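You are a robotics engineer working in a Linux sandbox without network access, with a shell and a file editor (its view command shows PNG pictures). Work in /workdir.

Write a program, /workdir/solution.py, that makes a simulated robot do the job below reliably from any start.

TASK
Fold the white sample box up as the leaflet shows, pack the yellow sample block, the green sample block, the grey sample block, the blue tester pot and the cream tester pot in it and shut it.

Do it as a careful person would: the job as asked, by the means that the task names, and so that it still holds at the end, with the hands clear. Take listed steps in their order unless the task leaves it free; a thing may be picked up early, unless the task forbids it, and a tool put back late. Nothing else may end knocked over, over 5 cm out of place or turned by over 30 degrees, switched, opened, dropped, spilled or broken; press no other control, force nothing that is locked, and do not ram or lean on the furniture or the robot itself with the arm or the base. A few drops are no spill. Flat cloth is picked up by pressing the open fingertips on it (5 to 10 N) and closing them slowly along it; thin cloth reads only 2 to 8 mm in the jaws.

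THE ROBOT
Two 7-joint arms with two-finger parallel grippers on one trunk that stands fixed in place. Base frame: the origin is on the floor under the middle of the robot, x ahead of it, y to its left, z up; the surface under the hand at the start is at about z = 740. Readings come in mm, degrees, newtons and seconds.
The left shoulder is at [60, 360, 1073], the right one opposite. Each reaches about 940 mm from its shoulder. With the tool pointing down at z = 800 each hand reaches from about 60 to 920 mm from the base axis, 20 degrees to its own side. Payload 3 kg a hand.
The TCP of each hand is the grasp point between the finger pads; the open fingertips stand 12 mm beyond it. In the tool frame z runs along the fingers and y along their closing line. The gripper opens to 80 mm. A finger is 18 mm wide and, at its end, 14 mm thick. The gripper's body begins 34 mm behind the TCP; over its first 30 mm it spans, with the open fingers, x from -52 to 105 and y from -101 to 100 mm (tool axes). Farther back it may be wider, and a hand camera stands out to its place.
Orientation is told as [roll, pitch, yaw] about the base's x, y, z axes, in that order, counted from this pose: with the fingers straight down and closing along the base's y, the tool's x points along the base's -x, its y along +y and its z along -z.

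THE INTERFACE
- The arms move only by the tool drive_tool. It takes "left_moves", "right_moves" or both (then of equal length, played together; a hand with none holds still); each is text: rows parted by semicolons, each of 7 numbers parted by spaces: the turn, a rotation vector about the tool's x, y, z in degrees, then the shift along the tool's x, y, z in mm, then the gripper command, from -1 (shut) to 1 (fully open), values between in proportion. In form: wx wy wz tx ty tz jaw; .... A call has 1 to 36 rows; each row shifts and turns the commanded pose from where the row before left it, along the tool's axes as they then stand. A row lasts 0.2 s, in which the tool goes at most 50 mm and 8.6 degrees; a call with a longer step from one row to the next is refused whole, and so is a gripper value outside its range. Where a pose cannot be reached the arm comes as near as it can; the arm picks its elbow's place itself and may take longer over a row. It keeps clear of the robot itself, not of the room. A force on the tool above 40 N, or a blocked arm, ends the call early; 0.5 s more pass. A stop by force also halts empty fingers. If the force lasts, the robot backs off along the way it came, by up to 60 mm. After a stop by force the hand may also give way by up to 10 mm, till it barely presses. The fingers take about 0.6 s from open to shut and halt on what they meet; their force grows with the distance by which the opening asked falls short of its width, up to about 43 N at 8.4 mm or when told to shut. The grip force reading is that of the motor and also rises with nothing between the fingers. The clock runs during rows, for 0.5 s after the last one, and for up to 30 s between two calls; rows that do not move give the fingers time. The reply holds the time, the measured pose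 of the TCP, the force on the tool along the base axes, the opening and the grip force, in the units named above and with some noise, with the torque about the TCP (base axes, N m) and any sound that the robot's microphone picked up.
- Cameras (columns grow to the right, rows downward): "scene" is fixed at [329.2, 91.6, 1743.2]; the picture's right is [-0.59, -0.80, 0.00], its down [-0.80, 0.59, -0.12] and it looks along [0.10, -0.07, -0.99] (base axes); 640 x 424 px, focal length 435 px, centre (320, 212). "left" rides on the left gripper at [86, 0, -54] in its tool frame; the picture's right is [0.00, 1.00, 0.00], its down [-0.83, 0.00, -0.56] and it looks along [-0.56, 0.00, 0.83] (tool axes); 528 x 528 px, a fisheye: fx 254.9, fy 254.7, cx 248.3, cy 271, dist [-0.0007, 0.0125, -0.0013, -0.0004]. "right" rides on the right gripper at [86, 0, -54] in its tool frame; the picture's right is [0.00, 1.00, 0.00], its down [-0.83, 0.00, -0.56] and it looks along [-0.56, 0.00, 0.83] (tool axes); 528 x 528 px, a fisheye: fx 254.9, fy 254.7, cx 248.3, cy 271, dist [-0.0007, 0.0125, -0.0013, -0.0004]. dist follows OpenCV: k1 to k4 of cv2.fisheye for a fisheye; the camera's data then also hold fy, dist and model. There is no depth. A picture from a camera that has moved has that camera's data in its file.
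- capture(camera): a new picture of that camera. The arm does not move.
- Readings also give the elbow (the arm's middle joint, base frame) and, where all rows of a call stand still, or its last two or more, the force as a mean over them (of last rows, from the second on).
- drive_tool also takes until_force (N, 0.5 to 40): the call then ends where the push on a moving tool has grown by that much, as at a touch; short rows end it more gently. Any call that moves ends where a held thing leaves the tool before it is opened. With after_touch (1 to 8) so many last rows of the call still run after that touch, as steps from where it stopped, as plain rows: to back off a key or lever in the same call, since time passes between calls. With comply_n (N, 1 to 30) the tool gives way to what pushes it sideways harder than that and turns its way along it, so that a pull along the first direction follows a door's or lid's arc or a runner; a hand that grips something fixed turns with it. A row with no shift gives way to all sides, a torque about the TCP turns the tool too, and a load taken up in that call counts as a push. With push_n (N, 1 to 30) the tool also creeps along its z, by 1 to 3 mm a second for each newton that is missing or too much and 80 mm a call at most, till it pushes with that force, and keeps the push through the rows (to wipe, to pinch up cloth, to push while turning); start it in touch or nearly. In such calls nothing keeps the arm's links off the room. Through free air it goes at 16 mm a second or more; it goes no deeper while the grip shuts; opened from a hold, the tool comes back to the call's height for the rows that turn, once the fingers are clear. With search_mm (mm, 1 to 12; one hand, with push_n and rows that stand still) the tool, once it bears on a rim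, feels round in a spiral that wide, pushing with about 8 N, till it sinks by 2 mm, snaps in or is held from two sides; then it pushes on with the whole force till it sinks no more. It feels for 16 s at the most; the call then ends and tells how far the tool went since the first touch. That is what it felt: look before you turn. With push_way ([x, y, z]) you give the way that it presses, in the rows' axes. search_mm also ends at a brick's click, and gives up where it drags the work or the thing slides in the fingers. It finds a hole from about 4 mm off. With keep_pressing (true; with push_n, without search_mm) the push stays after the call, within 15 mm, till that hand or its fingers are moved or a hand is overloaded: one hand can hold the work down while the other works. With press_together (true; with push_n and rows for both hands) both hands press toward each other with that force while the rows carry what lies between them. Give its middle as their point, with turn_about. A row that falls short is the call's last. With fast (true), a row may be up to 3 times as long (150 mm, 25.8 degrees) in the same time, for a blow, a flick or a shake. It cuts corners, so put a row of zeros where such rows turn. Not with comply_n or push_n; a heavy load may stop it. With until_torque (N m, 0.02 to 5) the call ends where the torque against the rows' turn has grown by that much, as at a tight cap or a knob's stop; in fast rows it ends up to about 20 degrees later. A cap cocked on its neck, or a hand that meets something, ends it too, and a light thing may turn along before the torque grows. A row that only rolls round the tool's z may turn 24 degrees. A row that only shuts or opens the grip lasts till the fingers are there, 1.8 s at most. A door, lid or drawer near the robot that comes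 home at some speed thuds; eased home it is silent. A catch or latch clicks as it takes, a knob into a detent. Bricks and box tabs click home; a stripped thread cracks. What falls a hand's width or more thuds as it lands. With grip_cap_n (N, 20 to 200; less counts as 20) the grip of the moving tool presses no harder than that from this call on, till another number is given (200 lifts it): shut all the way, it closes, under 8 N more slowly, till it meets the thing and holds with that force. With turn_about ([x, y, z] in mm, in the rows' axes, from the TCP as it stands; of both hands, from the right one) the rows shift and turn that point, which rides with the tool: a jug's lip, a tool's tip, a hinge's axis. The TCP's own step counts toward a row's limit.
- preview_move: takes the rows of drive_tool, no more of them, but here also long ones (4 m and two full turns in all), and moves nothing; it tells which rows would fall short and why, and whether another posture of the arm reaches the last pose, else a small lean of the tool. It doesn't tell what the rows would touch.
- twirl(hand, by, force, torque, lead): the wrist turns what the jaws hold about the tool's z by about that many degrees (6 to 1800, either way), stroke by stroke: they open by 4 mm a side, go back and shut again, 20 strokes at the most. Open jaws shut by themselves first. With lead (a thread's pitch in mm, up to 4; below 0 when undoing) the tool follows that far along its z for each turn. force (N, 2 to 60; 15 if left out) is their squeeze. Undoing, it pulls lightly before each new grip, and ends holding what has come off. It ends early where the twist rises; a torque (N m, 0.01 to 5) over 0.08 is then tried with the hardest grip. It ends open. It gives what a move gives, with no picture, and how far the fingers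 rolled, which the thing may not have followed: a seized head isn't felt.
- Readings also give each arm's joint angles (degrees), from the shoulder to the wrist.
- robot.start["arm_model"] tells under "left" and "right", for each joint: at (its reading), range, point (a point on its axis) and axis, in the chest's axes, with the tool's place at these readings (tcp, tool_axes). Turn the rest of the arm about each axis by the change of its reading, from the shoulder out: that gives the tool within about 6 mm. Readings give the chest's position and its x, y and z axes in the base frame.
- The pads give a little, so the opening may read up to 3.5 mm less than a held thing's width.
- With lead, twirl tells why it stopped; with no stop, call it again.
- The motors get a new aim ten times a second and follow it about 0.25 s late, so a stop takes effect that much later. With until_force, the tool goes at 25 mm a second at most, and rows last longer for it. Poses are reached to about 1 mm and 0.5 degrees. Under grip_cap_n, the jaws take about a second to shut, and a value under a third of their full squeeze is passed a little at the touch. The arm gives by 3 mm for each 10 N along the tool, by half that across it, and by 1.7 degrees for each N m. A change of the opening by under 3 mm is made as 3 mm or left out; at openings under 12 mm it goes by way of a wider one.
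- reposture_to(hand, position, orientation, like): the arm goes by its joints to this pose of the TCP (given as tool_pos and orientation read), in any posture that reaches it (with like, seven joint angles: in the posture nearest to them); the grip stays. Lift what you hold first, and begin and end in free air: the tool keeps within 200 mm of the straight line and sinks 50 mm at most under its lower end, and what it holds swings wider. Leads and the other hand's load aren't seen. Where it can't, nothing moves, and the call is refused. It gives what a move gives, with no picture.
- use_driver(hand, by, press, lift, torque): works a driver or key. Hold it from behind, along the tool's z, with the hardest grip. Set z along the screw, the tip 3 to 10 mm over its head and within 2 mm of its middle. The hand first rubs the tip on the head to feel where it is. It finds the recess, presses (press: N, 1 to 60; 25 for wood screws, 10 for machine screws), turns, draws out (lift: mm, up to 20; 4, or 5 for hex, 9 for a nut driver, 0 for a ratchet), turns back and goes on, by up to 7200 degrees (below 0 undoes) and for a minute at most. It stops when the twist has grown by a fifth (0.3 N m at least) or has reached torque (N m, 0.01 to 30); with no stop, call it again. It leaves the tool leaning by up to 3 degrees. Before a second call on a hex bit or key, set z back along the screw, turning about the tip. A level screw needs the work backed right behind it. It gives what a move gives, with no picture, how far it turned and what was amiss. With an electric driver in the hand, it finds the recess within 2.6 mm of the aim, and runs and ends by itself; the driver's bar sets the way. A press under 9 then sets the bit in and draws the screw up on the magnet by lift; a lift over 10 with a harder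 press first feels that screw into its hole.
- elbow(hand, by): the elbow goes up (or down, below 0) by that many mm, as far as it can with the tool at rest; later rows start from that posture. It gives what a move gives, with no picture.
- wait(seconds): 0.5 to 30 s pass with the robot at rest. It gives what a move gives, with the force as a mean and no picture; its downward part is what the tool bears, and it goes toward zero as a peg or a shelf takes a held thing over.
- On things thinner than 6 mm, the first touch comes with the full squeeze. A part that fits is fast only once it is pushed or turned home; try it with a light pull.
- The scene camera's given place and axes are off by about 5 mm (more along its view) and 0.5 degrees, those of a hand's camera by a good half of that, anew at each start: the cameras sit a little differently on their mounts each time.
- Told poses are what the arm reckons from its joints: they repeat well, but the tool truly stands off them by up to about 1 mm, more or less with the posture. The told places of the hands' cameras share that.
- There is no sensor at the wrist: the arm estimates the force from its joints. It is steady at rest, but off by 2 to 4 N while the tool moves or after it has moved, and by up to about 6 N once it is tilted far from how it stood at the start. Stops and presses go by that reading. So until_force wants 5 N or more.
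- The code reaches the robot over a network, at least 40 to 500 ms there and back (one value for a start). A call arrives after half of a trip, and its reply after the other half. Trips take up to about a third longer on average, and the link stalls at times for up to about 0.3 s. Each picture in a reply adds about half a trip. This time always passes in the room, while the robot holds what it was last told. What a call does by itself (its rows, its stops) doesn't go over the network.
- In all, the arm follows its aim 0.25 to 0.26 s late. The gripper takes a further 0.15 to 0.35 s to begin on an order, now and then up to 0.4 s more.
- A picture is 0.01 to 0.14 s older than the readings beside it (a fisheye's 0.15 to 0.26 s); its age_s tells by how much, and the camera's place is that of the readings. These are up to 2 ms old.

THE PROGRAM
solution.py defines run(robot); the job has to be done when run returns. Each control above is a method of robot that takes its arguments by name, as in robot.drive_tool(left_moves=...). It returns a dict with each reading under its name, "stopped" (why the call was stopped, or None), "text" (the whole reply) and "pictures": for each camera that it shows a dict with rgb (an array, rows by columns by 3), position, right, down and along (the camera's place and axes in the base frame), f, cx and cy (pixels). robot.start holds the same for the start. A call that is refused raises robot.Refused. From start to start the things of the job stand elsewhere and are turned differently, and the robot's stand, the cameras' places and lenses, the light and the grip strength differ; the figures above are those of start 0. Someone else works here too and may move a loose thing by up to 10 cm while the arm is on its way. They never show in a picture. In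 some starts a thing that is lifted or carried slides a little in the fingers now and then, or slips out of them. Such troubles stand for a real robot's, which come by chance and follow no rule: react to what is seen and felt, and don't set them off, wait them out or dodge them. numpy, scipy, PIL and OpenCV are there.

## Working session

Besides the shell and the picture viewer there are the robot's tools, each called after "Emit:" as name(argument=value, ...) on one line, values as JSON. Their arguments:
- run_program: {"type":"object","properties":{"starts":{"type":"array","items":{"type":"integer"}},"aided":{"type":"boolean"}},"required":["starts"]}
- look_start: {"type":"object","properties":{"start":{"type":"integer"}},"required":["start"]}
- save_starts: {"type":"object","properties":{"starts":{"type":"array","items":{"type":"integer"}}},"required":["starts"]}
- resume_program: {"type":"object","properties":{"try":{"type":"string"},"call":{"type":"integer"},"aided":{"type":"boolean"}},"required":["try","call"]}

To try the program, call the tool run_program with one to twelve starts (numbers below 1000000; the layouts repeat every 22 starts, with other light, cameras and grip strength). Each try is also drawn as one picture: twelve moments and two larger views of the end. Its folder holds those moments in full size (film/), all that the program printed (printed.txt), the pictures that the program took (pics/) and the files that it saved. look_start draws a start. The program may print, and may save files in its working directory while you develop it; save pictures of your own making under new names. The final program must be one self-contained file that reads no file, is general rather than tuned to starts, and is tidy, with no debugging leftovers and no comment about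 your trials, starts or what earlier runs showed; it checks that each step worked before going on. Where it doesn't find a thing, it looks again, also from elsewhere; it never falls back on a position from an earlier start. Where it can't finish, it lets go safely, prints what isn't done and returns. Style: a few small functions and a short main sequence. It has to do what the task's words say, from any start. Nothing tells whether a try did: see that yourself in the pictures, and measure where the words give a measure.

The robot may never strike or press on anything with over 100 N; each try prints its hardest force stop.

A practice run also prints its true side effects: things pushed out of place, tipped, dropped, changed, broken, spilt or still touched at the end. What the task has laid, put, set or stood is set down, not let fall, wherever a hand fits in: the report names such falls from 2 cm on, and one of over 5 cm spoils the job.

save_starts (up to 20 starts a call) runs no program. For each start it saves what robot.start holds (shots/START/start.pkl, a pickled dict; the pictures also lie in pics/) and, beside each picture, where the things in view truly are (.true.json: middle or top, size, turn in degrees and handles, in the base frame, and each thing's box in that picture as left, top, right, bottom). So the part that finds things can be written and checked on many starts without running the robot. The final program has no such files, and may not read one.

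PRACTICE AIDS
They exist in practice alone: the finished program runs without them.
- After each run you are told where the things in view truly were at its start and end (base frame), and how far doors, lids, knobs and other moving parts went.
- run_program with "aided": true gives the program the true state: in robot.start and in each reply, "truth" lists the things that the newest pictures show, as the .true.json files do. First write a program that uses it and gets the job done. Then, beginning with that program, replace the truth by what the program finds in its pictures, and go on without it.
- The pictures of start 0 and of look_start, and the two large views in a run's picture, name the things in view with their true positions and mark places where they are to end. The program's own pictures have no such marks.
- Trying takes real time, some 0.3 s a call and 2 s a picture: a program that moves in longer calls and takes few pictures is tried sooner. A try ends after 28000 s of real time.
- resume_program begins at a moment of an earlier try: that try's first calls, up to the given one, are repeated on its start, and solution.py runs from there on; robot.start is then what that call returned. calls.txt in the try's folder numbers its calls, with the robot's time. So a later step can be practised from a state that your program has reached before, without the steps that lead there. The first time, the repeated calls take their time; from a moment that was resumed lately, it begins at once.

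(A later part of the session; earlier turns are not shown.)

```bash
cd /workdir && cat src/b_eye.py src/c_arm.py
```

```text
# ---------------------------------------------------------------- seeing

def outline(corners, drop=0, spacing=12):
    """Rows of (x, y, z, normal x, normal y, height of the side face) along anticlockwise corners."""
    rows = []
    for a, b in zip(np.array(corners, float), np.array(corners[1:], float)):
        count = max(1, round(np.linalg.norm(b - a) / spacing))
        normal = np.cross(b - a, Z)[:2] / np.linalg.norm((b - a)[:2])
        rows += [(*(a + (b - a) * (k + .5) / count), *normal, drop) for k in range(count)]
    return np.array(rows)


def mirrored(*parts):
    half = np.vstack(parts)
    return np.vstack([half, half * [-1, 1, 1, -1, 1, 1]])


WINGS = mirrored(outline([(90, 142, 2), (101, 153, 2), (115.5, 177, 2), (115.5, 261, 2), (88, 270.5, 2)], 2, 6))
FLAP = mirrored(outline([(69.5, 290, 2), (61.5, 320, 2), (0, 320, 2)], 2, 6))
BENT_FLAP = mirrored(outline([(69.5, 287, 8), (61.5, 307, 30), (0, 307, 30)], 0, 4))
FRONT = mirrored(outline([(0, -179.5, 3), (28, -179.5, 3)], 3, 6), outline([(28, -182, 3), (60, -182, 3)], 3, 6),
                 outline([(76, -179.5, 3), (77.5, -142, 3)], 3, 6))
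SIDES = mirrored(outline([(126, -117, 3), (126, -80, 3), (128, -77, 3), (128, 77, 3), (126, 80, 3), (126, 113, 3)], 3, 6))
TRAY = mirrored(outline([(0, -83, 50), (83, -83, 50), (83, 70, 48.5)], 48, 6))
LID = np.vstack([WINGS, FLAP])
BLANK = np.vstack([LID, FRONT, SIDES])
LEAFLET = outline([(-210, 0, 0), (210, 0, 0)], 0, 6)
LABEL = mirrored(outline([(0, -22.5, 18), (15, -22.5, 18), (15, -9.5, 18), (0, -9.5, 18)], 0, 5))
BLOCK = np.vstack([mirrored(outline([(0, -27.5, 18), (20, -27.5, 18), (20, 27.5, 18), (0, 27.5, 18)], 18, 5)), LABEL * [1, 1, 1, -1, -1, 1]])
POT = mirrored(outline([(21 * cs(a)[1], -21 * cs(a)[0], 19) for a in range(0, 181, 18)], 8))
COLOURS = {'yellow sample block': [(.33, -.66, -.4)], 'green sample block': [(-.29, -.39, -.8), (-.15, -.17, -.2)],
           'grey sample block': [], 'blue tester pot': [(-.52, .38, -.8)], 'cream tester pot': [(.16, -.31, .05)]}


class View:
    """A picture as log brightness and hue, with the table as its neutral grey."""

    def __init__(self, picture, mount=np.zeros(6)):
        self.lens = picture
        self.remount(mount)
        rgb = cv2.GaussianBlur(picture['rgb'].astype(np.float32), (0, 0), .7) + 3
        if picture.get('model') == 'fisheye':
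            rows, columns = np.indices(rgb.shape[:2])
            rgb[(rows > 330) | (np.hypot(columns - picture['cx'], rows - picture['cy']) > 285)] = np.nan
        table = grid((350, 800, 15), (-320, 320, 15), (TABLE, TABLE, 1))
        rgb /= [np.nanmedian(self.sample(rgb[..., k] / rgb.mean(2), table)) for k in range(3)]
        chroma = (rgb[..., ::2] - rgb[..., 1:2]) / (rgb.mean(2, keepdims=True) + 10)
        self.bright = np.log(rgb.mean(2) / np.nanmedian(self.sample(rgb.mean(2), table)))
        self.hue = chroma / (np.linalg.norm(chroma, axis=2, keepdims=True) + .3)

    def remount(self, mount):
        """Correct the camera's told place by a shift (mm) and a turn (fifths of a degree)."""
        axes = np.array([self.lens[key] for key in ('right', 'down', 'along')]).T
        self.place, self.axes = self.lens['position'] + axes @ mount[:3], axes @ rot(mount[3:], .2)

    def sample(self, image, points):
        lens = self.lens
        x, y, z = np.moveaxis((points - self.place) @ self.axes, -1, 0)
        r = np.hypot(x, y) + 1e-9
        t = np.minimum(np.arctan2(r, z), 1.5)
        t = t * np.polyval([*lens['dist'][::-1], 1], t * t) if lens.get('model') == 'fisheye' else np.tan(t)
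        pixels = [lens['cy'] + lens.get('fy', lens['f']) * t * y / r, lens['cx'] + lens['f'] * t * x / r]
        return map_coordinates(image, pixels, order=1, cval=np.nan)

    def white(self):
        return self.bright / .35

    def card(self):
        """High on the card's white faces and on its brown cut edges."""
        return self.white() + self.hue @ [5, -5]

    def pale(self):
        """The brightness of whatever is grey, in warm light or in cold."""
        tint = cv2.GaussianBlur(self.hue, (3, 3), 1) @ [[4.8, .5], [1.4, -1.7]]
        return np.where(np.linalg.norm(tint, axis=2) < 1, self.bright / .7, np.nan)

    def like(self, colours):
        """High where the picture has one of the colours' hues and at least its brightness."""
        return 2 * np.exp(np.max([3 * np.minimum(0, self.bright - dimmest) - 2.5 * ((self.hue - hue) ** 2).sum(2) / np.dot(hue, hue)
                                  for *hue, dimmest in colours], axis=0))

    def steps(self, image, shape, poses, reach):
        """For each pose (x, y, yaw) and outline point, how much the image falls from inside to outside."""
        c, s = cs(poses[:, 2:])
        edge, normal = (np.stack([c * x - s * y, s * x + c * y, 0 * c * x], -1) for x, y in (shape.T[:2], shape.T[3:5]))
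        edge += (poses * [1, 1, 0])[:, None] + np.outer(TABLE + shape[:, 2], Z)
        seen_face = (((self.place - edge) * normal).sum(2) > 0) * shape[:, 5]
        outside = edge + reach * normal - seen_face[..., None] * Z
        return np.tanh(self.sample(image, edge - reach * normal) - self.sample(image, outside))


def fit(views, paint, shape, poses, step, finest=3.5, sense=np.array):
    """Beam search for the pose at which the outline parts the painted pictures best, and its score."""
    images = [paint(view) for view in views]
    around = grid(*[(-1, 1, 1)] * 3) * [1, 1, 114 / np.ptp(shape[:, :2], axis=0).max()]
    while True:
        points = shape[::1 + len(poses) * len(shape) // 2000000]
        steps = sense([view.steps(image, points, poses, max(step, finest)) for view, image in zip(views, images)])
        steps = np.nansum(steps, 0) / np.maximum(np.isfinite(steps).sum(0), 1)
        scores = steps.mean(1) - steps.std(1) / 3
        if step < .2:
            return poses[scores.argmax()], scores.max()
        step /= 2
        best = poses[np.argsort(-scores)[:int(10 + 10 * step)]]
        poses = np.unique((best[:, None] + around * step).reshape(-1, 3).round(3), axis=0)


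def calibrate(views, pose):
    """The error of a camera's mount that makes its views of the flat blank agree."""
    images = [view.white() for view in views]

    def misfit(guess, reach):
        for view in views:
            view.remount(guess[3:])
        at = (pose + guess[:3] * [1, 1, .2])[None]
        return .002 * guess[3:] @ guess[3:] - sum(np.nansum(view.steps(image, BLANK, at, reach)) for view, image in zip(views, images))

    guess = np.zeros(9)
    for reach in (6, 3, 2):
        guess = minimize(misfit, guess, (reach,), options={'eps': .02, 'maxiter': 60}).x
    return guess[3:]


# ---------------------------------------------------------------- the arms

CLEAR, FAIR = 210, 18
SHOULDER = np.array([60, -360, 1073.0])
LIMITS = np.array([[-164, -99, -164, 6, -164, -33, -190], [164, 99, 164, 174, 164, 179, 109]])
LINKS = [(0, (0, -55, 0), (0, 55, 0), 72), (1, (0, 0, -310), (0, 0, -200), 58), (1, (0, 45, -190), (0, 95, 0), 46),
         (2, (0, 0, 0), (-88, 0, 0), 50), (2, (-88, 0, -35), (-88, 0, 75), 46), (3, (0, 0, 110), (40, 0, 280), 58)]
RADII = np.repeat([link[3] for link in LINKS], 5)
HAND = np.vstack([grid((-22, 22, 44), (-102, 102, 34), (-100, -34, 66)), grid((-52, 105, 157), (-20, 20, 40), (-84, -36, 48)),
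                  grid((-9, 9, 18), (-54, 54, 108), (TIP, TIP, 1)), grid((0, 0, 1), (-90, 90, 180), (-170, -130, 40))])


def postures(p, R):
    """Joint angles with which the right arm reaches a pose, found by sweeping its last joint and thinned out evenly."""
    q7, branch = grid((-209, 119, .4), (-1, 1, 2)).T
    R6 = R @ rot(Z, -q7)
    d = p - R6 @ [-88, 0, 207] - SHOULDER
    upper, lower = np.hypot(82.5, 316), np.hypot(82.5, 384)
    dx, _, dz = np.einsum('ni,nij->jn', d, R6)
    with np.errstate(invalid='ignore'):
        bend = np.arccos(((d * d).sum(1) - upper ** 2 - lower ** 2) / (2 * upper * lower))
        q4 = np.degrees(bend + np.arctan(82.5 / 316) + np.arctan(82.5 / 384))
        c, s = cs(q4)
        a, b = 82.5 * c - 316 * s - 82.5, 82.5 * s + 316 * c + 384
        q6 = wrap(-np.degrees(np.arctan2(dx, dz) + branch * np.arccos(b / np.hypot(dx, dz))) - 90) + 90
    q4, q6, q7, a, b, d, R6 = (v[np.isfinite(q6)] for v in (q4, q6, q7, a, b, d, R6))
    if not len(q6):
        return np.zeros((0, 7))
    R5 = R6 @ rot(Y, -q6)
    x, y, _ = np.einsum('ni,nij->jn', (d - b[:, None] * R5[:, :, 2]) / a[:, None], R5)
    q5 = np.degrees(np.arctan2(-y, x))
    shoulder = Rotation.from_matrix(R5 @ rot(Z, -q5) @ rot(Y, -q4)).as_euler('ZYZ', degrees=True)
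    q = np.column_stack([shoulder, q4, q5, q6, q7])
    q = q[np.unique(np.cumsum(np.abs(np.diff(q, axis=0, prepend=0)).max(1)) // 4, return_index=True)[1]]
    return np.vstack([q, np.hstack([wrap(q[:, :3] * [1, -1, 1] + [180, 0, 180]), q[:, 3:]])])


def balls(q):
    """For rows of joint angles, the centres of balls that cover the right arm, and points of its hand."""
    R3 = Rotation.from_euler('ZYZ', q[:, :3], degrees=True).as_matrix()
    R4 = R3 @ rot(Y, q[:, 3])
    R5 = R4 @ rot(Z, q[:, 4])
    elbow = SHOULDER + R3 @ [82.5, 0, 316]
    wrist = elbow + R4 @ [-82.5, 0, 384]
    R6 = R5 @ rot(Y, q[:, 5])
    frames = (elbow, R4), (wrist, R5), (wrist, R6), (SHOULDER, R3)
    centres = [frames[k][0] + frames[k][1] @ v for k, a, b, _ in LINKS for v in np.linspace(a, b, 5)]
    return np.stack(centres, 1), (wrist + R6 @ [-88, 0, 207])[:, None] + HAND @ (R6 @ rot(Z, q[:, 6])).swapaxes(1, 2)


def gaps(points, others):
    return cdist(points.reshape(-1, 3), others[0]).reshape(*points.shape[:2], -1)


def from_above(way):
    """A way with the descent to it from a height that is clear of the box, and the rise back to that height."""
    entry, leaving = (backed(pose, TABLE + CLEAR - pose[0][2]) for pose in (way[0], way[-1]))
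    return [entry, *way, leaving]


class Arm:
    def __init__(self, bench, name):
        self.bench, self.robot, self.name = bench, bench.robot, name
        self.side = 1 if name == 'left' else -1
        self.mirror = np.diag([1.0, -self.side, 1.0])
        self.mount = np.zeros(6)
        self.take(self.robot.start)
        self.aim, self.jaw = self.pose, self.width

    @property
    def other(self):
        return self.bench.arms[self.side > 0]

    def take(self, reply):
        keys = 'tool_pos', 'orientation', 'gripper_width', 'joint angles'
        position, turn, self.width, self.joints = (np.array(reply[f'{self.name}_{key}'], float) for key in keys)
        self.pose = position, Rotation.from_euler('xyz', turn, degrees=True).as_matrix() @ DOWN
        self.bench.clicks += reply['text'].count('click')
        return reply

    def settle(self, seconds=.5):
        self.take(self.robot.wait(seconds=seconds))

    def look(self):
        self.settle()
        return View(self.robot.capture(camera=self.name)['pictures'][self.name], self.mount)

    def row(self, start, end):
        turn = Rotation.from_matrix(start[1].T @ end[1]).as_rotvec(degrees=True)
        return ' '.join('%.3f' % v for v in (*turn, *(end[0] - start[0]) @ start[1], min(1, self.jaw / 40 - 1)))

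    def move(self, *poses, jaw=None, step=45, **options):
        """Drive through the poses; tells whether until_force ended the move."""
        self.jaw = self.jaw if jaw is None else jaw
        while poses:
            fine = subdivided([self.aim, *poses], step + 1e-6, 8.4)
            rows = ';'.join(map(self.row, [self.aim, *fine], fine[:36]))
            reply = self.take(self.robot.drive_tool(**{self.name + '_moves': rows}, **options))
            self.aim, poses = fine[:36][-1], fine[36:]
            if reply['stopped'] or 'out of reach' in reply['text']:
                self.aim = self.pose
                if 'left the tool' in reply['text']:
                    poses = fine[int(re.search(r'in row (\d+)', reply['text'])[1]) - 1:]
                elif reply['stopped'] and 'until_force' in options and 'its limit' not in reply['text']:
                    return True
                else:
                    raise Trouble(f'the {self.name} arm was held up')
        return False

    def grip(self, jaw, **options):
        self.move(*[self.aim] * 3, jaw=jaw, **options)

    def has_card(self):
        return 1.5 < self.width < 6

    def pinch(self):
        self.grip(0, grip_cap_n=20)
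        if not self.has_card():
            raise Trouble('the card is not between the fingers')

    def touch(self, pose, force=6):
        return self.move(pose, step=2, until_force=force)

    def press(self, force, jaw=None):
        self.move(*[self.aim] * 5, jaw=jaw, push_n=force, keep_pressing=True)

    def rise(self, height):
        """Draw the fingers back to a height over the table; after a jolt, go on slowly."""
        self.settle()
        self.aim = self.pose
        goal = backed(self.aim, max(0, TABLE + height - self.aim[0][2]))
        try:
            self.move(goal, step=25)
        except Trouble:
            self.move(goal, step=4)
        self.aim = self.pose

    def room(self, q, beside, floor=0):
        """For rows of joint angles, the room (mm) to the surroundings, the other arm, the joints' ends and a floor."""
        links, hand = (points @ self.mirror for points in balls(q))
        others, other_hand = (points @ self.other.mirror for points in balls(beside[None]))
        resting = other_hand[..., 2].min() > TABLE + 300
        return np.min([(np.minimum(self.bench.off_fixtures(links), (gaps(links, others) - RADII).min(2) - 5) - RADII).min(1),
                       3 * (gaps(hand, others) - RADII).min((1, 2)), 3 * (gaps(links, other_hand).min(2) - RADII).min(1),
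                       3 * np.minimum(q - LIMITS[0], LIMITS[1] - q).min(1), 3 * (q[:, 3] - 30), 3 * (125 - np.abs(q[:, 4])),
                       8 + np.abs(q[:, 5]), hand[..., 2].min(1) - floor, gaps(hand, other_hand).min((1, 2)) - (45 if resting else -99)], axis=0)

    def plan(self, *poses, travel=False, beside=None, then=()):
        """The best joint angles at the first pose for driving on through the others, and the room that they leave.

        The other arm stands as it does, or with the joint angles beside; then is a way that it is to go afterwards.
        """
        beside, poses = self.other.joints if beside is None else beside, [poses[0], *subdivided(poses, 60, 25)]
        options = [postures(self.mirror @ p, self.mirror @ R @ self.mirror) for p, R in poses]
        if not all(map(len, options)):
            return None, -np.inf
        start = q = lowest = options[0]
        room = np.full(len(q), np.inf)
        for later, (p, _) in zip(options, poses):
            q, before = later[cdist(q, later).argmin(1)], q
            lowest = q if p[2] < TABLE + 70 else lowest
            room = np.min([room, self.room(q, beside), 120 - (np.abs(q - before) * [2, 2, 2, 2, 2, 1, 1]).max(1)], axis=0)
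            if room.max() < -50:
                return None, -np.inf
            start, q, lowest, room = (rows[room > min(-5, room.max() - 15)] for rows in (start, q, lowest, room))
        floor = min(self.pose[0][2], poses[0][0][2]) - 65
        for share in (.2, .4, .6, .8) if travel else ():
            slack = max(10, 15 - self.room(self.joints[None], beside)[0] * share)
            room = np.minimum(room, self.room(start + share * (self.joints - start), beside, floor) + slack)
        elbow = balls(start)[0][:, 2]
        if not self.bench.leaflet or min(self.side, self.bench.leaflet.yaw) > 0:
            awkward = 3 * np.abs(start[:, 0]) + 30 * np.maximum(0, -start[:, 1])
        else:
            awkward = .3 * np.abs(start[:, 0]) + np.hypot(elbow[:, 1] + 500, np.minimum(0, elbow[:, 2] - 1250))

        def cost(k):
            return awkward[k] + 20 * np.maximum(0, 30 - room[k])

        best, *rest = np.argsort(cost(slice(None)))[:120:6]
        for k in [best, *rest] if then else ():
            if cost(k) <= cost(best):
                room[k] = min(room[k], self.other.plan(*from_above(then), travel=True, beside=lowest[k])[1])
                best = min(best, k, key=cost)
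        return start[best], min(room[best], *(self.bench.off_fixtures(p + HAND @ R.T).min() for p, R in poses))

    def room_for(self, way, then=()):
        """The room that the arm has to come down and go a way, while the other arm goes the way then."""
        alone = min(arm.plan(*from_above(poses), travel=True)[1] for arm, poses in ((self, way), (self.other, then)) if poses)
        return self.plan(*from_above(way), travel=True, then=then)[1] if then and alone > 0 else alone

    def go(self, pose, *later, least=0, then=()):
        """Travel by the joints to a pose in free air, in a posture that suits the later poses."""
        for out in (0, 30, 60, 90):
            entry = pose[0] + out * X
            joints, room = self.plan((entry, pose[1]), pose, *later, travel=True, then=then)
            if room < least - 2 * self.bench.attempt:
                raise Trouble(f'the {self.name} arm has no room')
            if joints[3] < 160:
                break
        turn = Rotation.from_matrix(pose[1] @ DOWN).as_euler('xyz', degrees=True)
        self.take(self.robot.reposture_to(hand=self.name, position=entry.tolist(), orientation=turn.tolist(), like=joints.tolist()))
        self.aim = self.pose
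        if np.linalg.norm(self.pose[0] - entry) > 10:
            raise Trouble(f'the {self.name} arm was held up')
        if out:
            self.move(pose)

    def approach(self, jaw, *way, then=()):
        """Get ready over the first pose of a way."""
        self.go(*from_above(way), then=then)
        self.move(backed(way[0], 95), jaw=jaw)

    def let_go(self):
        """Set down whatever is still in the fingers and lift the hand off the work."""
        if self.jaw == 0 and self.width > 30:
            self.touch(above(self.aim, TABLE + TIP + 4 - self.aim[0][2]), 8)
        if self.jaw == 0 and self.width > 1.5:
            self.grip(self.width + 10)
        if self.pose[0][2] < TABLE + 100:
            self.rise(130)

    def rest(self):
        """Go home; when a step is begun again, also ease out of an awkward posture there."""
        pose = self.bench.home + (300 * Y * self.side if self.bench.leaflet else 40 * X + 240 * Y * self.side), DOWN
        if np.linalg.norm(self.pose[0] - pose[0]) > 10:
            self.let_go()
            self.rise(CLEAR if self.bench.leaflet else 390)
            self.go(pose, least=-40)
        elif self.bench.attempt:
            with suppress(Trouble, self.robot.Refused):
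                self.go(pose)
```

```bash
cd /workdir && sed -n 1,270p src/d_bench.py
```

```text
# ---------------------------------------------------------------- the bench

class Item:
    """A sample on the table; tilt is the lean of the fingers that are to grasp it."""

    def __init__(self, name, x, y, yaw, tilt=0):
        self.name, self.frame, self.block, self.tilt = name, Frame(x, y, yaw), 'block' in name, tilt

    def off(self, points):
        """The least distance of points from the sample's outline, below zero inside it."""
        half, radius = ((20, 27.5), 0) if self.block else ((0, 0), 21)
        beyond = np.abs(self.frame.local(points)[:, :2]) - half
        return (np.linalg.norm(np.maximum(beyond, 0), axis=1) + np.minimum(beyond.max(1), 0)).min() - radius

    def rim(self, margin=0):
        shape = BLOCK if self.block else POT
        return np.column_stack([shape[:, :2] + margin * shape[:, 3:5], shape[:, 2]]) @ self.frame.axes.T + self.frame.origin

    def width(self, turn):
        return 42 if not self.block else 55 if abs(wrap(turn, 180)) < 45 else 40

    def grasp(self, turn):
        return self.frame.pose((0, 0, 8), stance(turn) @ rot(Y, self.tilt))


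def fit_item(views, name, spots, finest):
    """Find a sample by its hue; the grey one, which hardly differs from the table, by its label and its edges."""
    block, colours = 'block' in name, COLOURS[name]
    poses = np.array([(x, y, yaw) for x, y, _ in spots for yaw in range(0, 360 if block else 1, 20)])
    sign = (lambda view: view.like(colours), BLOCK if block else POT) if colours else (View.pale, LABEL)
    pose, score, view = max(((*fit([view], *sign, poses, 6, finest), view) for view in views), key=lambda found: found[1])
    if not colours:
        poses = np.array([pose, [*Frame(*pose)(0, -32, 0)[:2], pose[2] + 180]])
        pose, _ = fit([view], lambda view: view.bright / .15, BLOCK * [1, 1, 1, 1, 1, 0], poses, 2, finest, np.abs)
    return Item(name, *pose) if score > .55 else None


class Bench:
    """The two arms and what their cameras have found."""

    def __init__(self, robot):
        self.robot, self.clicks, self.attempt = robot, 0, 0
        self.leaflet, self.end, self.box, self.tipped, self.upright = None, 330, None, False, False
        self.items, self.packed, self.blocked = {}, {}, []
        self.arms = [Arm(self, 'left'), Arm(self, 'right')]

    def off_fixtures(self, points):
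        """The distance from the leaflet, from the door past one end of the bench and from the things at its other end."""
        x, y, _ = np.moveaxis(points, -1, 0)
        if not self.leaflet:
            return np.minimum(points[..., 2] - TABLE - 265, np.hypot(np.maximum(0, 390 - y), np.maximum(0, np.abs(x - 290) - 50)))
        u, v, z = np.moveaxis(self.leaflet.local(points), -1, 0)
        way = np.sign(self.leaflet.yaw)
        before, along_bench = way * (x - self.leaflet.x) + 160, 860 - self.end + way * y
        door = np.hypot(np.maximum(0, self.end + 50 - way * y - .6 * np.minimum(0, before + 60)), np.maximum(0, before))
        leaflet = np.max([np.abs(u) - 210, .44 * z - .9 * v, z - 265, v - 195], axis=0)
        scrap_tray = np.max([along_bench, np.abs(before - 320) - 62, z - 30], axis=0)
        return np.min([leaflet, door, scrap_tray, np.maximum(along_bench + 80, z - np.clip(265 + v, 140, 265))], axis=0)

    def off_box(self, points):
        """The least distance of points from those parts of the box that may stand up."""
        x, y, z = self.box.local(points).T
        parts = ([(-83, 83, 45), (75, 275, 185)] if self.upright else [(-83, 115, 150), (115, 310, 40)] if self.tipped else
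                 [(-83, 83, 48)] if self.clicks else [(-140, 135, 45)])
        return min(np.max([np.abs(x) - 83, first - y, y - last, z - top], axis=0).min() for first, last, top in parts)

    def others(self, item):
        return [other for other in self.items.values() if other.name != item.name]

    def room(self, item, turn):
        """How far the hand that grasps an item keeps from the leaflet, the box and the other items."""
        p, R = item.grasp(turn)
        half = item.width(turn) / 2 + 6
        body = p + HAND @ R.T
        fingers = p + grid((-9, 9, 9), (-half - 14, half + 14, (half + 14) / 8), (0, 0, 1)) @ R.T
        return min(self.off_fixtures(body).min(), self.off_box(np.vstack([body, fingers])) + 5,
                   *(other.off(fingers) + 3 for other in self.others(item)))

    def rest(self):
        """Bring the hands home: the higher one first, unless the other arm is in its way."""
        with suppress(Trouble, self.robot.Refused):
            max(self.arms, key=lambda arm: arm.pose[0][2]).rest()
        for arm in self.arms:
            arm.let_go()
        for arm in sorted(self.arms, key=lambda arm: arm.side * arm.pose[0][1]):
            arm.rest()

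    @property
    def home(self):
        """The point between the resting hands; from behind the leaflet it lies farther out and away from the door."""
        return np.array([690, min(0, self.end - 492), 1130] if self.leaflet and self.leaflet.yaw > 0 else [600, 0, 1130])

    def survey(self):
        self.rest()
        self.views = [arm.look() for arm in self.arms]

    def tour(self, arm):
        """Views from over the middle of the work, with the hand turned three ways."""
        self.rest()
        middle, views = self.box(0, 60, 320) if self.box else (600, 0, TABLE + 380), []
        y = self.home[1] + 50 * arm.side
        middle = np.clip(middle, (520, y - 80, 0), (640, y + 80, 2000))
        for yaw in (0, -80, -160):
            arm.go((middle, stance(yaw * arm.side) @ DOWN))
            views.append(arm.look())
        arm.rest()
        return views

    def search(self, name, look):
        """What look finds in the survey's views, or else in views from other places."""
        found = look(self.views)
        for arm in self.arms:
            found = found or look(self.tour(arm))
        if not found:
            raise Trouble(f'the {name} is not to be seen')
        return found

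    def find_leaflet(self, finest):
        def look(views):
            pose, score = fit(views, View.white, LEAFLET, poses, 12, finest)
            return score > .3 and Frame(*pose)

        poses = np.vstack([grid((620, 880, 12), (-200, 200, 12), (-104, -76, 3.5)), grid((380, 560, 12), (-200, 250, 12), (76, 104, 3.5))])
        self.leaflet = self.search('leaflet', look)

    def find_blank(self):
        def look(views):
            pose, score = fit(views, View.white, BLANK, poses[self.leaflet.local(poses)[:, 1] < -130], 16, 6)
            return score > .35 and Frame(*pose[:2], wrap(pose[2], 180), 1 if abs(wrap(pose[2])) < 90 else -1)

        poses = grid((300, 820, 16), (-300, 300, 16), (0, 355, 5))
        self.box = self.search('blank', look)

    def find_end(self):
        """How far to the side the bench ends; past that end, the floor shows redder than the top."""
        way, ends = np.sign(self.leaflet.yaw), np.arange(300, 560, 4)
        view = self.views[int(way < 0)]
        poses = np.array([(self.leaflet.x + 150 * way, way * end, 90 - 90 * way) for end in ends])
        steps = view.steps(view.hue @ [-4, 4], outline([(200, 0, 0), (-200, 0, 0)]), poses, 5)
        self.end = ends[np.nansum(steps, 1).argmax()]

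    def fit_box(self, views, shape, far, step):
        """The best place for an outline of the box near the place where it was, and its score."""
        box = self.box
        poses = grid((-far, far, step), (-far, far, step), (-far / 4, far / 4, step / 2)) + box.numbers
        (x, y, yaw), score = fit(views, View.card, shape * [box.side, 1, 1, box.side, 1, 1], poses, step, 2.6)
        return Frame(x, y, wrap(yaw, 180), box.side), score

    def find_box(self, shape):
        """Find the box by the outline that it should have, or else by another, which also tells whether it stands on its base."""
        def look(views):
            found = []
            for points in (shape, BENT_FLAP, TRAY) if self.clicks else (shape, LID):
                found += [(*self.fit_box(views, points, *extent), points) for extent in ((8, 2), (120, 8))]
                box, score, points = max(found, key=lambda found: found[1])
                if score > (.65 if self.clicks else .42):
                    break
            return score > .4 and (box, points)

        self.survey()
        self.box, self.shape = self.search('box', look)
        self.upright = self.shape is TRAY
        return self.box

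    def confirm(self, arm):
        """Make sure that the box has not been moved since it was found; gives the views, that of the arm first."""
        views = [arm.look(), arm.other.look()]
        here, anywhere = (max(self.fit_box([view], self.shape, *extent)[1] for view in views) for extent in ((4, 2), (104, 8)))
        if anywhere > max(.4 if len(self.shape) > 60 else .75, here + .1) + .05 * self.attempt:
            raise Trouble('the box has been moved')
        return views

    def check_gone(self, panel, rest):
        """Make sure that an outline is no longer where it was, seen from the rest of the box."""
        self.find_box(rest)
        if self.shape is rest and self.fit_box(self.views, panel, 4, 2)[1] > .4:
            raise Trouble('the card did not fold')

    def find_items(self):
        spots = grid((-602, 602, 7), (-400, 110, 7), (0, 0, 1)) @ self.leaflet.axes.T + self.leaflet.origin
        spots = spots[(self.off_fixtures(spots) > 15) & (np.abs(spots[:, 1] * np.sign(self.leaflet.yaw) + 445 - self.end) < 445)]
        for name in [name for name in COLOURS if name not in self.packed]:
            self.items[name] = self.search(name, lambda views: fit_item(views, name, spots, 3) or self.items.get(name))
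            u, v, _ = self.box.local(self.items[name].frame.origin)
            if self.upright and max(abs(u), abs(v)) < 75:
                self.packed[name] = Item(name, u, v, self.box.side * (self.items.pop(name).frame.yaw - self.box.yaw)), 0

    def parking(self, item, zone):
        """Spots for a sample, best first: well off a zone, and along the leaflet, or away from the door where the leaflet leaves little room."""
        rear = self.leaflet.yaw > 0
        local = grid((-600, 600, 12), (-290, 70 if rear else -50, 12), (0, 0, 1))
        spots = local @ self.leaflet.axes.T + self.leaflet.origin
        clear = cdist(spots[:, :2], zone[:, :2]).min(1)
        cost = np.linalg.norm(spots - item.frame.origin, axis=1) + np.abs(local[:, 1] + 50) + 2 * rear * spots[:, 1] - 4 * np.minimum(clear, 70)
        low, high = (self.end - 860, self.end - 80) if rear else (-295, 295)
        free = (low < spots[:, 1]) & (spots[:, 1] < high) & (clear > 28) & (self.off_fixtures(spots) > 40)
        return spots[free][np.argsort(cost[free])]

    def pose(self, *place):
        return self.box.pose(*place)

    def berth(self, shape, gap, y, room):
        """Where the box is to lie: square to the leaflet, near a gap and a y, and where room tells that the hands fit."""
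        here, way, tried = self.box, np.sign(self.leaflet.yaw), []
        yaw, y = wrap(self.leaflet.yaw + 90, 180), y * here.side + .6 * self.home[1]
        foot = self.leaflet.x - np.tan(np.radians(yaw)) * (y - self.leaflet.y)
        gap = gap if way > 0 else np.clip(foot - 470, 260, 330 if self.upright else 260)
        for offset in sorted(grid((-60, 60, 20), (-200, 200, 40), (0, 0, 1)), key=np.linalg.norm):
            self.box = Frame(*Frame(foot + way * gap, y, yaw)(*offset)[:2], yaw, here.side)
            clear = self.off_fixtures(footprint(self.box, shape)).min()
            tried.append((min(clear, room()) if clear > 10 else -np.inf, self.box))
            if tried[-1][0] > FAIR + 3 * max(0, self.attempt - 1):
                break
        self.box, (best, place) = here, max(tried, key=lambda found: found[0])
        if best < -2 * self.attempt:
            raise Trouble('there is no place where the hands have room')
        return place


def get_ready(bench):
    """Find the leaflet and the blank, and learn from the blank how each camera sits."""
    bench.survey()
    bench.find_leaflet(8)
    bench.find_end()
    bench.find_blank()
    bench.back, bench.front = bench.arms[::bench.box.side]
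    for arm, first in zip(bench.arms, bench.views):
        arm.mount = calibrate([first, *bench.tour(arm)], bench.box.numbers)
    bench.find_leaflet(4)


# ---------------------------------------------------------------- moving the samples

def take(bench, arm, item, turn, way):
    """Look at an item from close by and grasp it, in a posture that suits the way that it is to go."""
    arm.approach(80, item.grasp(turn), *way)
    (near, far), spots = bench.confirm(arm), item.frame.origin + grid((-126, 126, 7), (-126, 126, 7), (0, 0, 1))
    seen = fit_item([near], item.name, spots, 1.5) or fit_item([far], item.name, spots, 3)
    if not seen:
        del bench.items[item.name]
        raise Trouble(f'the {item.name} is not where it was')
    yaw = item.frame.yaw + wrap(seen.frame.yaw - item.frame.yaw, 180) * item.block
    seen = bench.items[item.name] = Item(item.name, seen.frame.x, seen.frame.y, yaw, item.tilt)
    if bench.room(seen, turn) < 2 or arm.plan(seen.grasp(turn))[1] < 0:
        raise Trouble(f'there is no room to grasp the {item.name}')
    arm.move(above(seen.grasp(turn), 60), above(seen.grasp(turn), 24), jaw=item.width(turn) + 14)
    if arm.move(seen.grasp(turn), step=4, until_force=8):
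        raise Trouble(f'the fingers came down on the {item.name}')
    arm.grip(0, grip_cap_n=20)
    if not -5 < arm.width - item.width(turn) < 12:
        raise Trouble(f'the {item.name} was not grasped')


def put(arm, way):
    """Carry what the hand holds along a way and set it down; tells whether it found room there, and else puts it back."""
    width, start = float(arm.width), arm.aim
    for route in (way, [above(way[-1], 60), *way[-2::-1], start]):
        arm.move((arm.aim[0] * [1, 1, 0] + route[0][0] * Z, arm.aim[1]), *route[1:-1], above(route[-1], 45), step=25)
        if arm.width < width - 12:
            raise Trouble('a sample slipped out of the fingers')
        arm.move(route[-1], step=4, until_force=8)
        if arm.pose[0][2] < route[-1][0][2] + 13:
            break
    arm.grip(width + 7)
    arm.move(above(arm.aim, 60), step=10)
    return route is way


def grasps(bench, item, turns):
    """The ways (room, arm, turn) to grasp an item, the roomiest first."""
```

```bash
cd /workdir && sed -n 271,520p src/d_bench.py
```

```text
    ways = []
    for turn in turns:
        room = bench.room(item, turn)
        for arm in bench.arms if room > 4 else ():
            near = arm.side * item.frame.y / 100
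            ways.append((min(room, arm.plan(item.grasp(turn))[1], 20) + near - abs(wrap(turn, 90)) * item.block, arm, turn))
    return sorted((way for way in ways if way[0] > -20), key=lambda way: -way[0])


def lowest_way(bench, start, goal):
    """The way to carry a sample from one grasp to another, no higher than the box and the leaflet make needful."""
    load = np.vstack([HAND, grid((-30, 30, 30), (-30, 30, 30), (20, 20, 1))])
    for height in (45, 70, 130, 200):
        way = [above(start, height), above(goal, height), goal]
        points = np.vstack([p + load @ R.T for p, R in subdivided(way[:2], 25, 20)])
        if min(bench.off_box(points), bench.off_fixtures(points).min() - 5) > 5:
            break
    return way


def shift(bench, found, zone, wanted=lambda item: True):
    """Set an item down at the best spot outside a zone and a finger's room away from the others; tells whether there was one."""
    zone = np.vstack([zone, *(other.rim(16 - 3 * bench.attempt) for other in bench.others(found))])
    turns = [turn for turn in range(0, 360, 15) if abs(wrap(turn, 90)) < 20]
    ways = [(score - abs(item.tilt), arm, turn, item) for item in (Item(found.name, *found.frame.numbers, tilt) for tilt in (0, -10, 10))
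            for score, arm, turn in grasps(bench, item, turns)]
    ways = sorted(ways, key=lambda way: -way[0])[:16]
    for ceiling, (_, arm, turn, item) in product((100, 300), ways[bench.attempt:] + ways[:bench.attempt]):
        start, square, spots = item.grasp(turn), turn - wrap(turn, 90) * item.block, bench.parking(item, zone)
        least = min(10, arm.room_for([start]) - 2)
        while len(spots) and least > 2:
            options = [Item(item.name, *spots[0, :2], bench.leaflet.yaw + yaw - square, item.tilt) for yaw in (90, 0, 180, 270)]
            options = [moved for moved in options if moved.off(zone) > 8 and bench.room(moved, square) > 10]
            for moved in sorted(options, key=lambda moved: abs(wrap(moved.frame.yaw + square - item.frame.yaw - turn)) // 60):
                way, parked = lowest_way(bench, start, moved.grasp(square)), Item(item.name, *moved.frame.numbers)
                if way[0][0][2] < TABLE + ceiling and arm.plan(way[-1])[1] > FAIR and arm.room_for([start, *way]) > least:
                    if not wanted(parked):
                        break
                    take(bench, arm, item, turn, way)
                    if not put(arm, way):
                        raise Trouble('the spot is not free')
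                    bench.items[item.name] = parked
                    return True
            spots = spots[np.linalg.norm(spots - spots[0], axis=1) > (40 if options else 0)]
    return False


def shift_any(bench, items, zone):
    """Shift one of the items, or a neighbour that hinders the fingers; or else bring one within reach of both hands."""
    def both_reach(item):
        poses = [item.grasp(turn) for turn in range(0, 360, 90) if bench.room(item, turn) > 10]
        return all(any(arm.room_for([pose]) > 12 for pose in poses) for arm in bench.arms)

    close = [other for item in items for other in bench.others(item) if other not in items and item.off(other.rim()) < 18]
    return (any(shift(bench, item, zone) for item in items + close)
            or any(shift(bench, item, footprint(bench.box, bench.shape), both_reach) for item in items if not both_reach(item)))


def footprint(box, shape, front=-83):
    """Points all over the table area that the box covers."""
    middle = grid((-81, 81, 27), (min(front, *shape[:, 1]), 296, 16), (0, 0, 1))
    return np.vstack([middle, shape[:, :3] * [1, 1, 0]]) @ box.axes.T + box.origin


SLOTS = [('block', -48, -14, 0), ('block', 0, -14, 0), ('block', 48, -14, 0), ('pot', -29, 41, 90), ('pot', 31, 45, 62)]
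SPARE = np.vstack([grid((-18, 18, 6), (-42, 42, 6), (90, 90, 1)), grid((-48, 48, 6), (-14, 16, 6), (0, 0, 1))])


def next_slot(bench, kind):
    """A slot for a block or a pot, and its layer: the first of the plan that is free, else the roomiest place on the floor or on a packed sample."""
    def merit(slot, layer):
        item, contents = Item(*slot), [*bench.packed.values(), *bench.blocked]
        reach = item.width(0) / 2 + 18
        points = np.vstack([item.rim(), item.frame.origin + grid((-9, 9, 9), (-reach, reach, reach / 5), (0, 0, 1)) @ item.frame.axes.T])
        gap = min([10] + [other.off(points) for other, level in contents if level == layer])
        miss = min([99] + [np.linalg.norm(other.frame.origin - item.frame.origin) for other, level in bench.packed.values() if not level])
        return gap - layer * (4 + miss / 2)

    planned = [slot for slot in SLOTS if slot[0] == kind and merit(slot, 0) > 3.5]
    slots = [(kind, *place) for place in [*(slot[1:] for slot in SLOTS), *SPARE]]
    return (planned[0], 0) if planned else max(product(slots, (0, 1)), key=lambda found: merit(*found))


def in_slot(bench, slot, layer=0):
    """The poses of a hand that sets a sample into a slot; near the lid, its camera has to point away from it."""
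    _, u, v, yaw = slot
    return [bench.pose((u, v, 11 + 19 * layer), stance(yaw - half_turn)) for half_turn in (0, 180)[:1 + (v < 25)]]


def packing_ways(bench, item, goals, least):
    """Some ways (score, arm, turn, poses) to carry an item to a goal, low and round the open lid or else over it."""
    box, ways = bench.box, []
    x, y, _ = box.local(item.frame.origin)
    corners = [(x, y), (200 * np.sign(x), y), (200 * np.sign(x), -30)] if y > -30 or abs(x) > 200 else [(x, y)]
    for (score, arm, turn), goal in product(grasps(bench, item, range(0, 360, 180 if item.block else 30)), goals):
        start = item.grasp(turn)
        for route, height in ((corners, 82), ([(x, y)], 200)) if len(ways) < 6 and arm.plan(goal)[1] > least else ():
            way = [(box(*corner, height), start[1]) for corner in route + [(0, -30)]]
            way += [(way[-1][0], goal[1]), (box(0, -30, 82), goal[1]), above(goal, TABLE + 82 - goal[0][2]), goal]
            room = arm.room_for([start, *way])
            if room > least:
                ways.append((score + min(room, 20) + 3 * np.trace(start[1].T @ goal[1]) - height / 5, arm, turn, way))
                break
    return ways


def pack(bench, count, handed_over=False):
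    """With so many samples in the box, put in the next; where no hand can, set it down within better reach first."""
    def room():
        reach = max(bench.front.room_for([goal]) for goal in in_slot(bench, SLOTS[count]))
        return min(reach, bench.front.room_for(righting(bench, 0)))

    box = prepare(bench, TRAY, 250, -120, room)
    if len(bench.packed) > count:
        return
    waiting = [bench.items[name] for name in COLOURS if name in bench.items]
    item = waiting[max(0, bench.attempt - 2) % len(waiting)]
    slot, layer = next_slot(bench, item.name.split()[-1])
    goals, least = in_slot(bench, slot, layer), 8 - 2 * bench.attempt
    ways = sorted(packing_ways(bench, item, goals, least), key=lambda way: -way[0])
    if not ways:
        zone = footprint(box, TRAY)
        if handed_over or not (shift(bench, item, zone, lambda parked: packing_ways(bench, parked, goals, least + 5))
                               or shift_any(bench, [item], zone)):
            raise Trouble(f'the {item.name} cannot be carried to the box')
        return pack(bench, count, True)
    _, arm, turn, way = ways[bench.attempt % len(ways)]
    take(bench, arm, item, turn, way)
    if not put(arm, way):
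        bench.blocked.append((Item(*slot), layer))
        raise Trouble('the slot is not free')
    del bench.items[item.name]
    if np.linalg.norm(bench.find_box(TRAY).origin - box.origin) > 12:
        raise Trouble('the box has been moved')
    bench.packed[item.name] = Item(*slot), layer


# ---------------------------------------------------------------- moving the box

def low_corner(turn):
    return 9 * np.sign(round(turn[2, 0], 3))


class Hold:
    """A hand that presses the card down at a point, leaving room for the way that the other hand is to go."""

    def __init__(self, arm, point, turn, way=tuple, target=None):
        self.arm, self.place, self.way, self.target = arm, (point, turn, (low_corner(turn), 0, TIP)), way, target

    def spots(self):
        return [box.pose(*self.place) for box in (self.arm.bench.box, self.target) if box]

    def room(self):
        return self.arm.room_for(self.spots(), self.way())

    def press(self, jaw, force=26):
        arm, bench, spots = self.arm, self.arm.bench, self.spots()
        arm.approach(jaw, *spots, then=self.way())
        bench.confirm(arm)
        radius = self.place[0][1] - 72.5
        if bench.upright and radius > 0:
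            swing = [radius * (np.array([0, *cs(angle)]) - Y) @ bench.box.axes.T for angle in range(55, 5, -6)]
            arm.move(*[(spots[0][0] + offset, spots[0][1]) for offset in swing], step=6)
        arm.move(above(spots[0], 7))
        self.offset = bench.box.origin - arm.pose[0]
        if not arm.touch(above(spots[0], -6)):
            raise Trouble('there is no card to hold down')
        arm.press(force)

    def follow(self):
        """Shift the frame of the box by as much as the holding hand has given way."""
        self.arm.settle()
        bench = self.arm.bench
        bench.box = Frame(*(self.arm.pose[0] + self.offset)[:2], bench.box.yaw, bench.box.side)


def along(pose, box, target):
    """The poses of a hand that rides with the box to a new place."""
    frames = [box.toward(target, share) for share in np.linspace(0, 1, 7)[1:]]
    return [(frame(*box.local(pose[0])), frame.axes @ box.axes.T @ pose[1]) for frame in frames]


def slide(bench, target):
    """Slide the box with the fingertips on its lid, which slip a little; where the arms lack room, go half the way."""
    box = bench.box
    options = [(Hold(arm, (0, 150, 2), stance(yaw), target=box.toward(target, 1.08 * share)), share)
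               for share in (1, .5) for arm, yaw in ((bench.back, -90), (bench.front, 90))]
    hold, share = max(options, key=lambda option: min(option[0].room(), 20) + 16 * option[1])
    hold.press(60 if bench.tipped else 80, 16)
    hold.arm.move(*along(hold.arm.aim, box, hold.target), step=5, push_n=16)
    bench.box = box.toward(target, share)


def at_wall(bench, tipped, z=30):
    """The pose that pinches a side wall of the tray, which is tipped about its back crease."""
    return bench.pose([0, 81.5, 1.5] + rot(X, -tipped) @ [-81.5, -121.5, z - 1.5], stance(90, -tipped))


def righting(bench, tipped):
    return [at_wall(bench, tipped, 70)] + [at_wall(bench, angle) for angle in range(tipped, -1, -10)]


def carry_tray(bench, target, tipped=0):
    """Take the tray by a side wall, set it on its base and slide it to a place."""
    arm, way = bench.front, righting(bench, tipped)
    arm.approach(40, *way, *along(way[-1], bench.box, target))
    arm.move(*way[:2], step=20)
    arm.pinch()
    arm.move(*[at_wall(bench, angle) for angle in range(tipped, -1, -2)])
    arm.move(*along(arm.aim, bench.box, target), step=10)
    arm.grip(30)
    bench.box = target


def prepare(bench, shape, gap, y, room, fingers=()):
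    """Look at the bench, clear the samples out of the way and bring the box to its berth, or near it where that will do."""
    def swept(target, front=-83):
        return np.vstack([footprint(box.toward(target, share), shape, front) for share in np.linspace(0, 1, 9)]
                         + [target(*spot, 0) + grid((-16, 16, 16), (-16, 16, 16), (0, 0, 1)) for spot in fingers])

    def in_the_way(target):
        """A tipped tray passes over the samples, and one that cannot be shifted may be grazed."""
        zone = swept(target, 35 if bench.tipped and not bench.upright else -83)
        return {name for name, item in bench.items.items() if item.off(zone) < (-3 if name in stuck else 3)}

    def fits():
        return -np.inf if stuck & in_the_way(bench.box) else room()

    target, moves, stuck = None, 0, set()
    for _ in range(16):
        box = bench.find_box(shape)
        bench.find_items()
        target = target or bench.berth(shape, gap, y, fits)
        far, turn = np.linalg.norm(target.origin - box.origin), abs(target.yaw - box.yaw)
        if far < 5 and turn < 2 or far < 40 and turn < 6 and fits() > FAIR - 5 * moves:
            target = box
        names = in_the_way(target)
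        if names:
            items = sorted(map(bench.items.get, names), key=lambda item: -bench.leaflet.local(item.frame.origin)[1])
            if not shift_any(bench, items, swept(target)):
                target, stuck = None, stuck | names
        elif target is box:
            return box
        else:
            (carry_tray if bench.upright else slide)(bench, target)
            moves += 1
    raise Trouble('the box does not come to lie clear')
```

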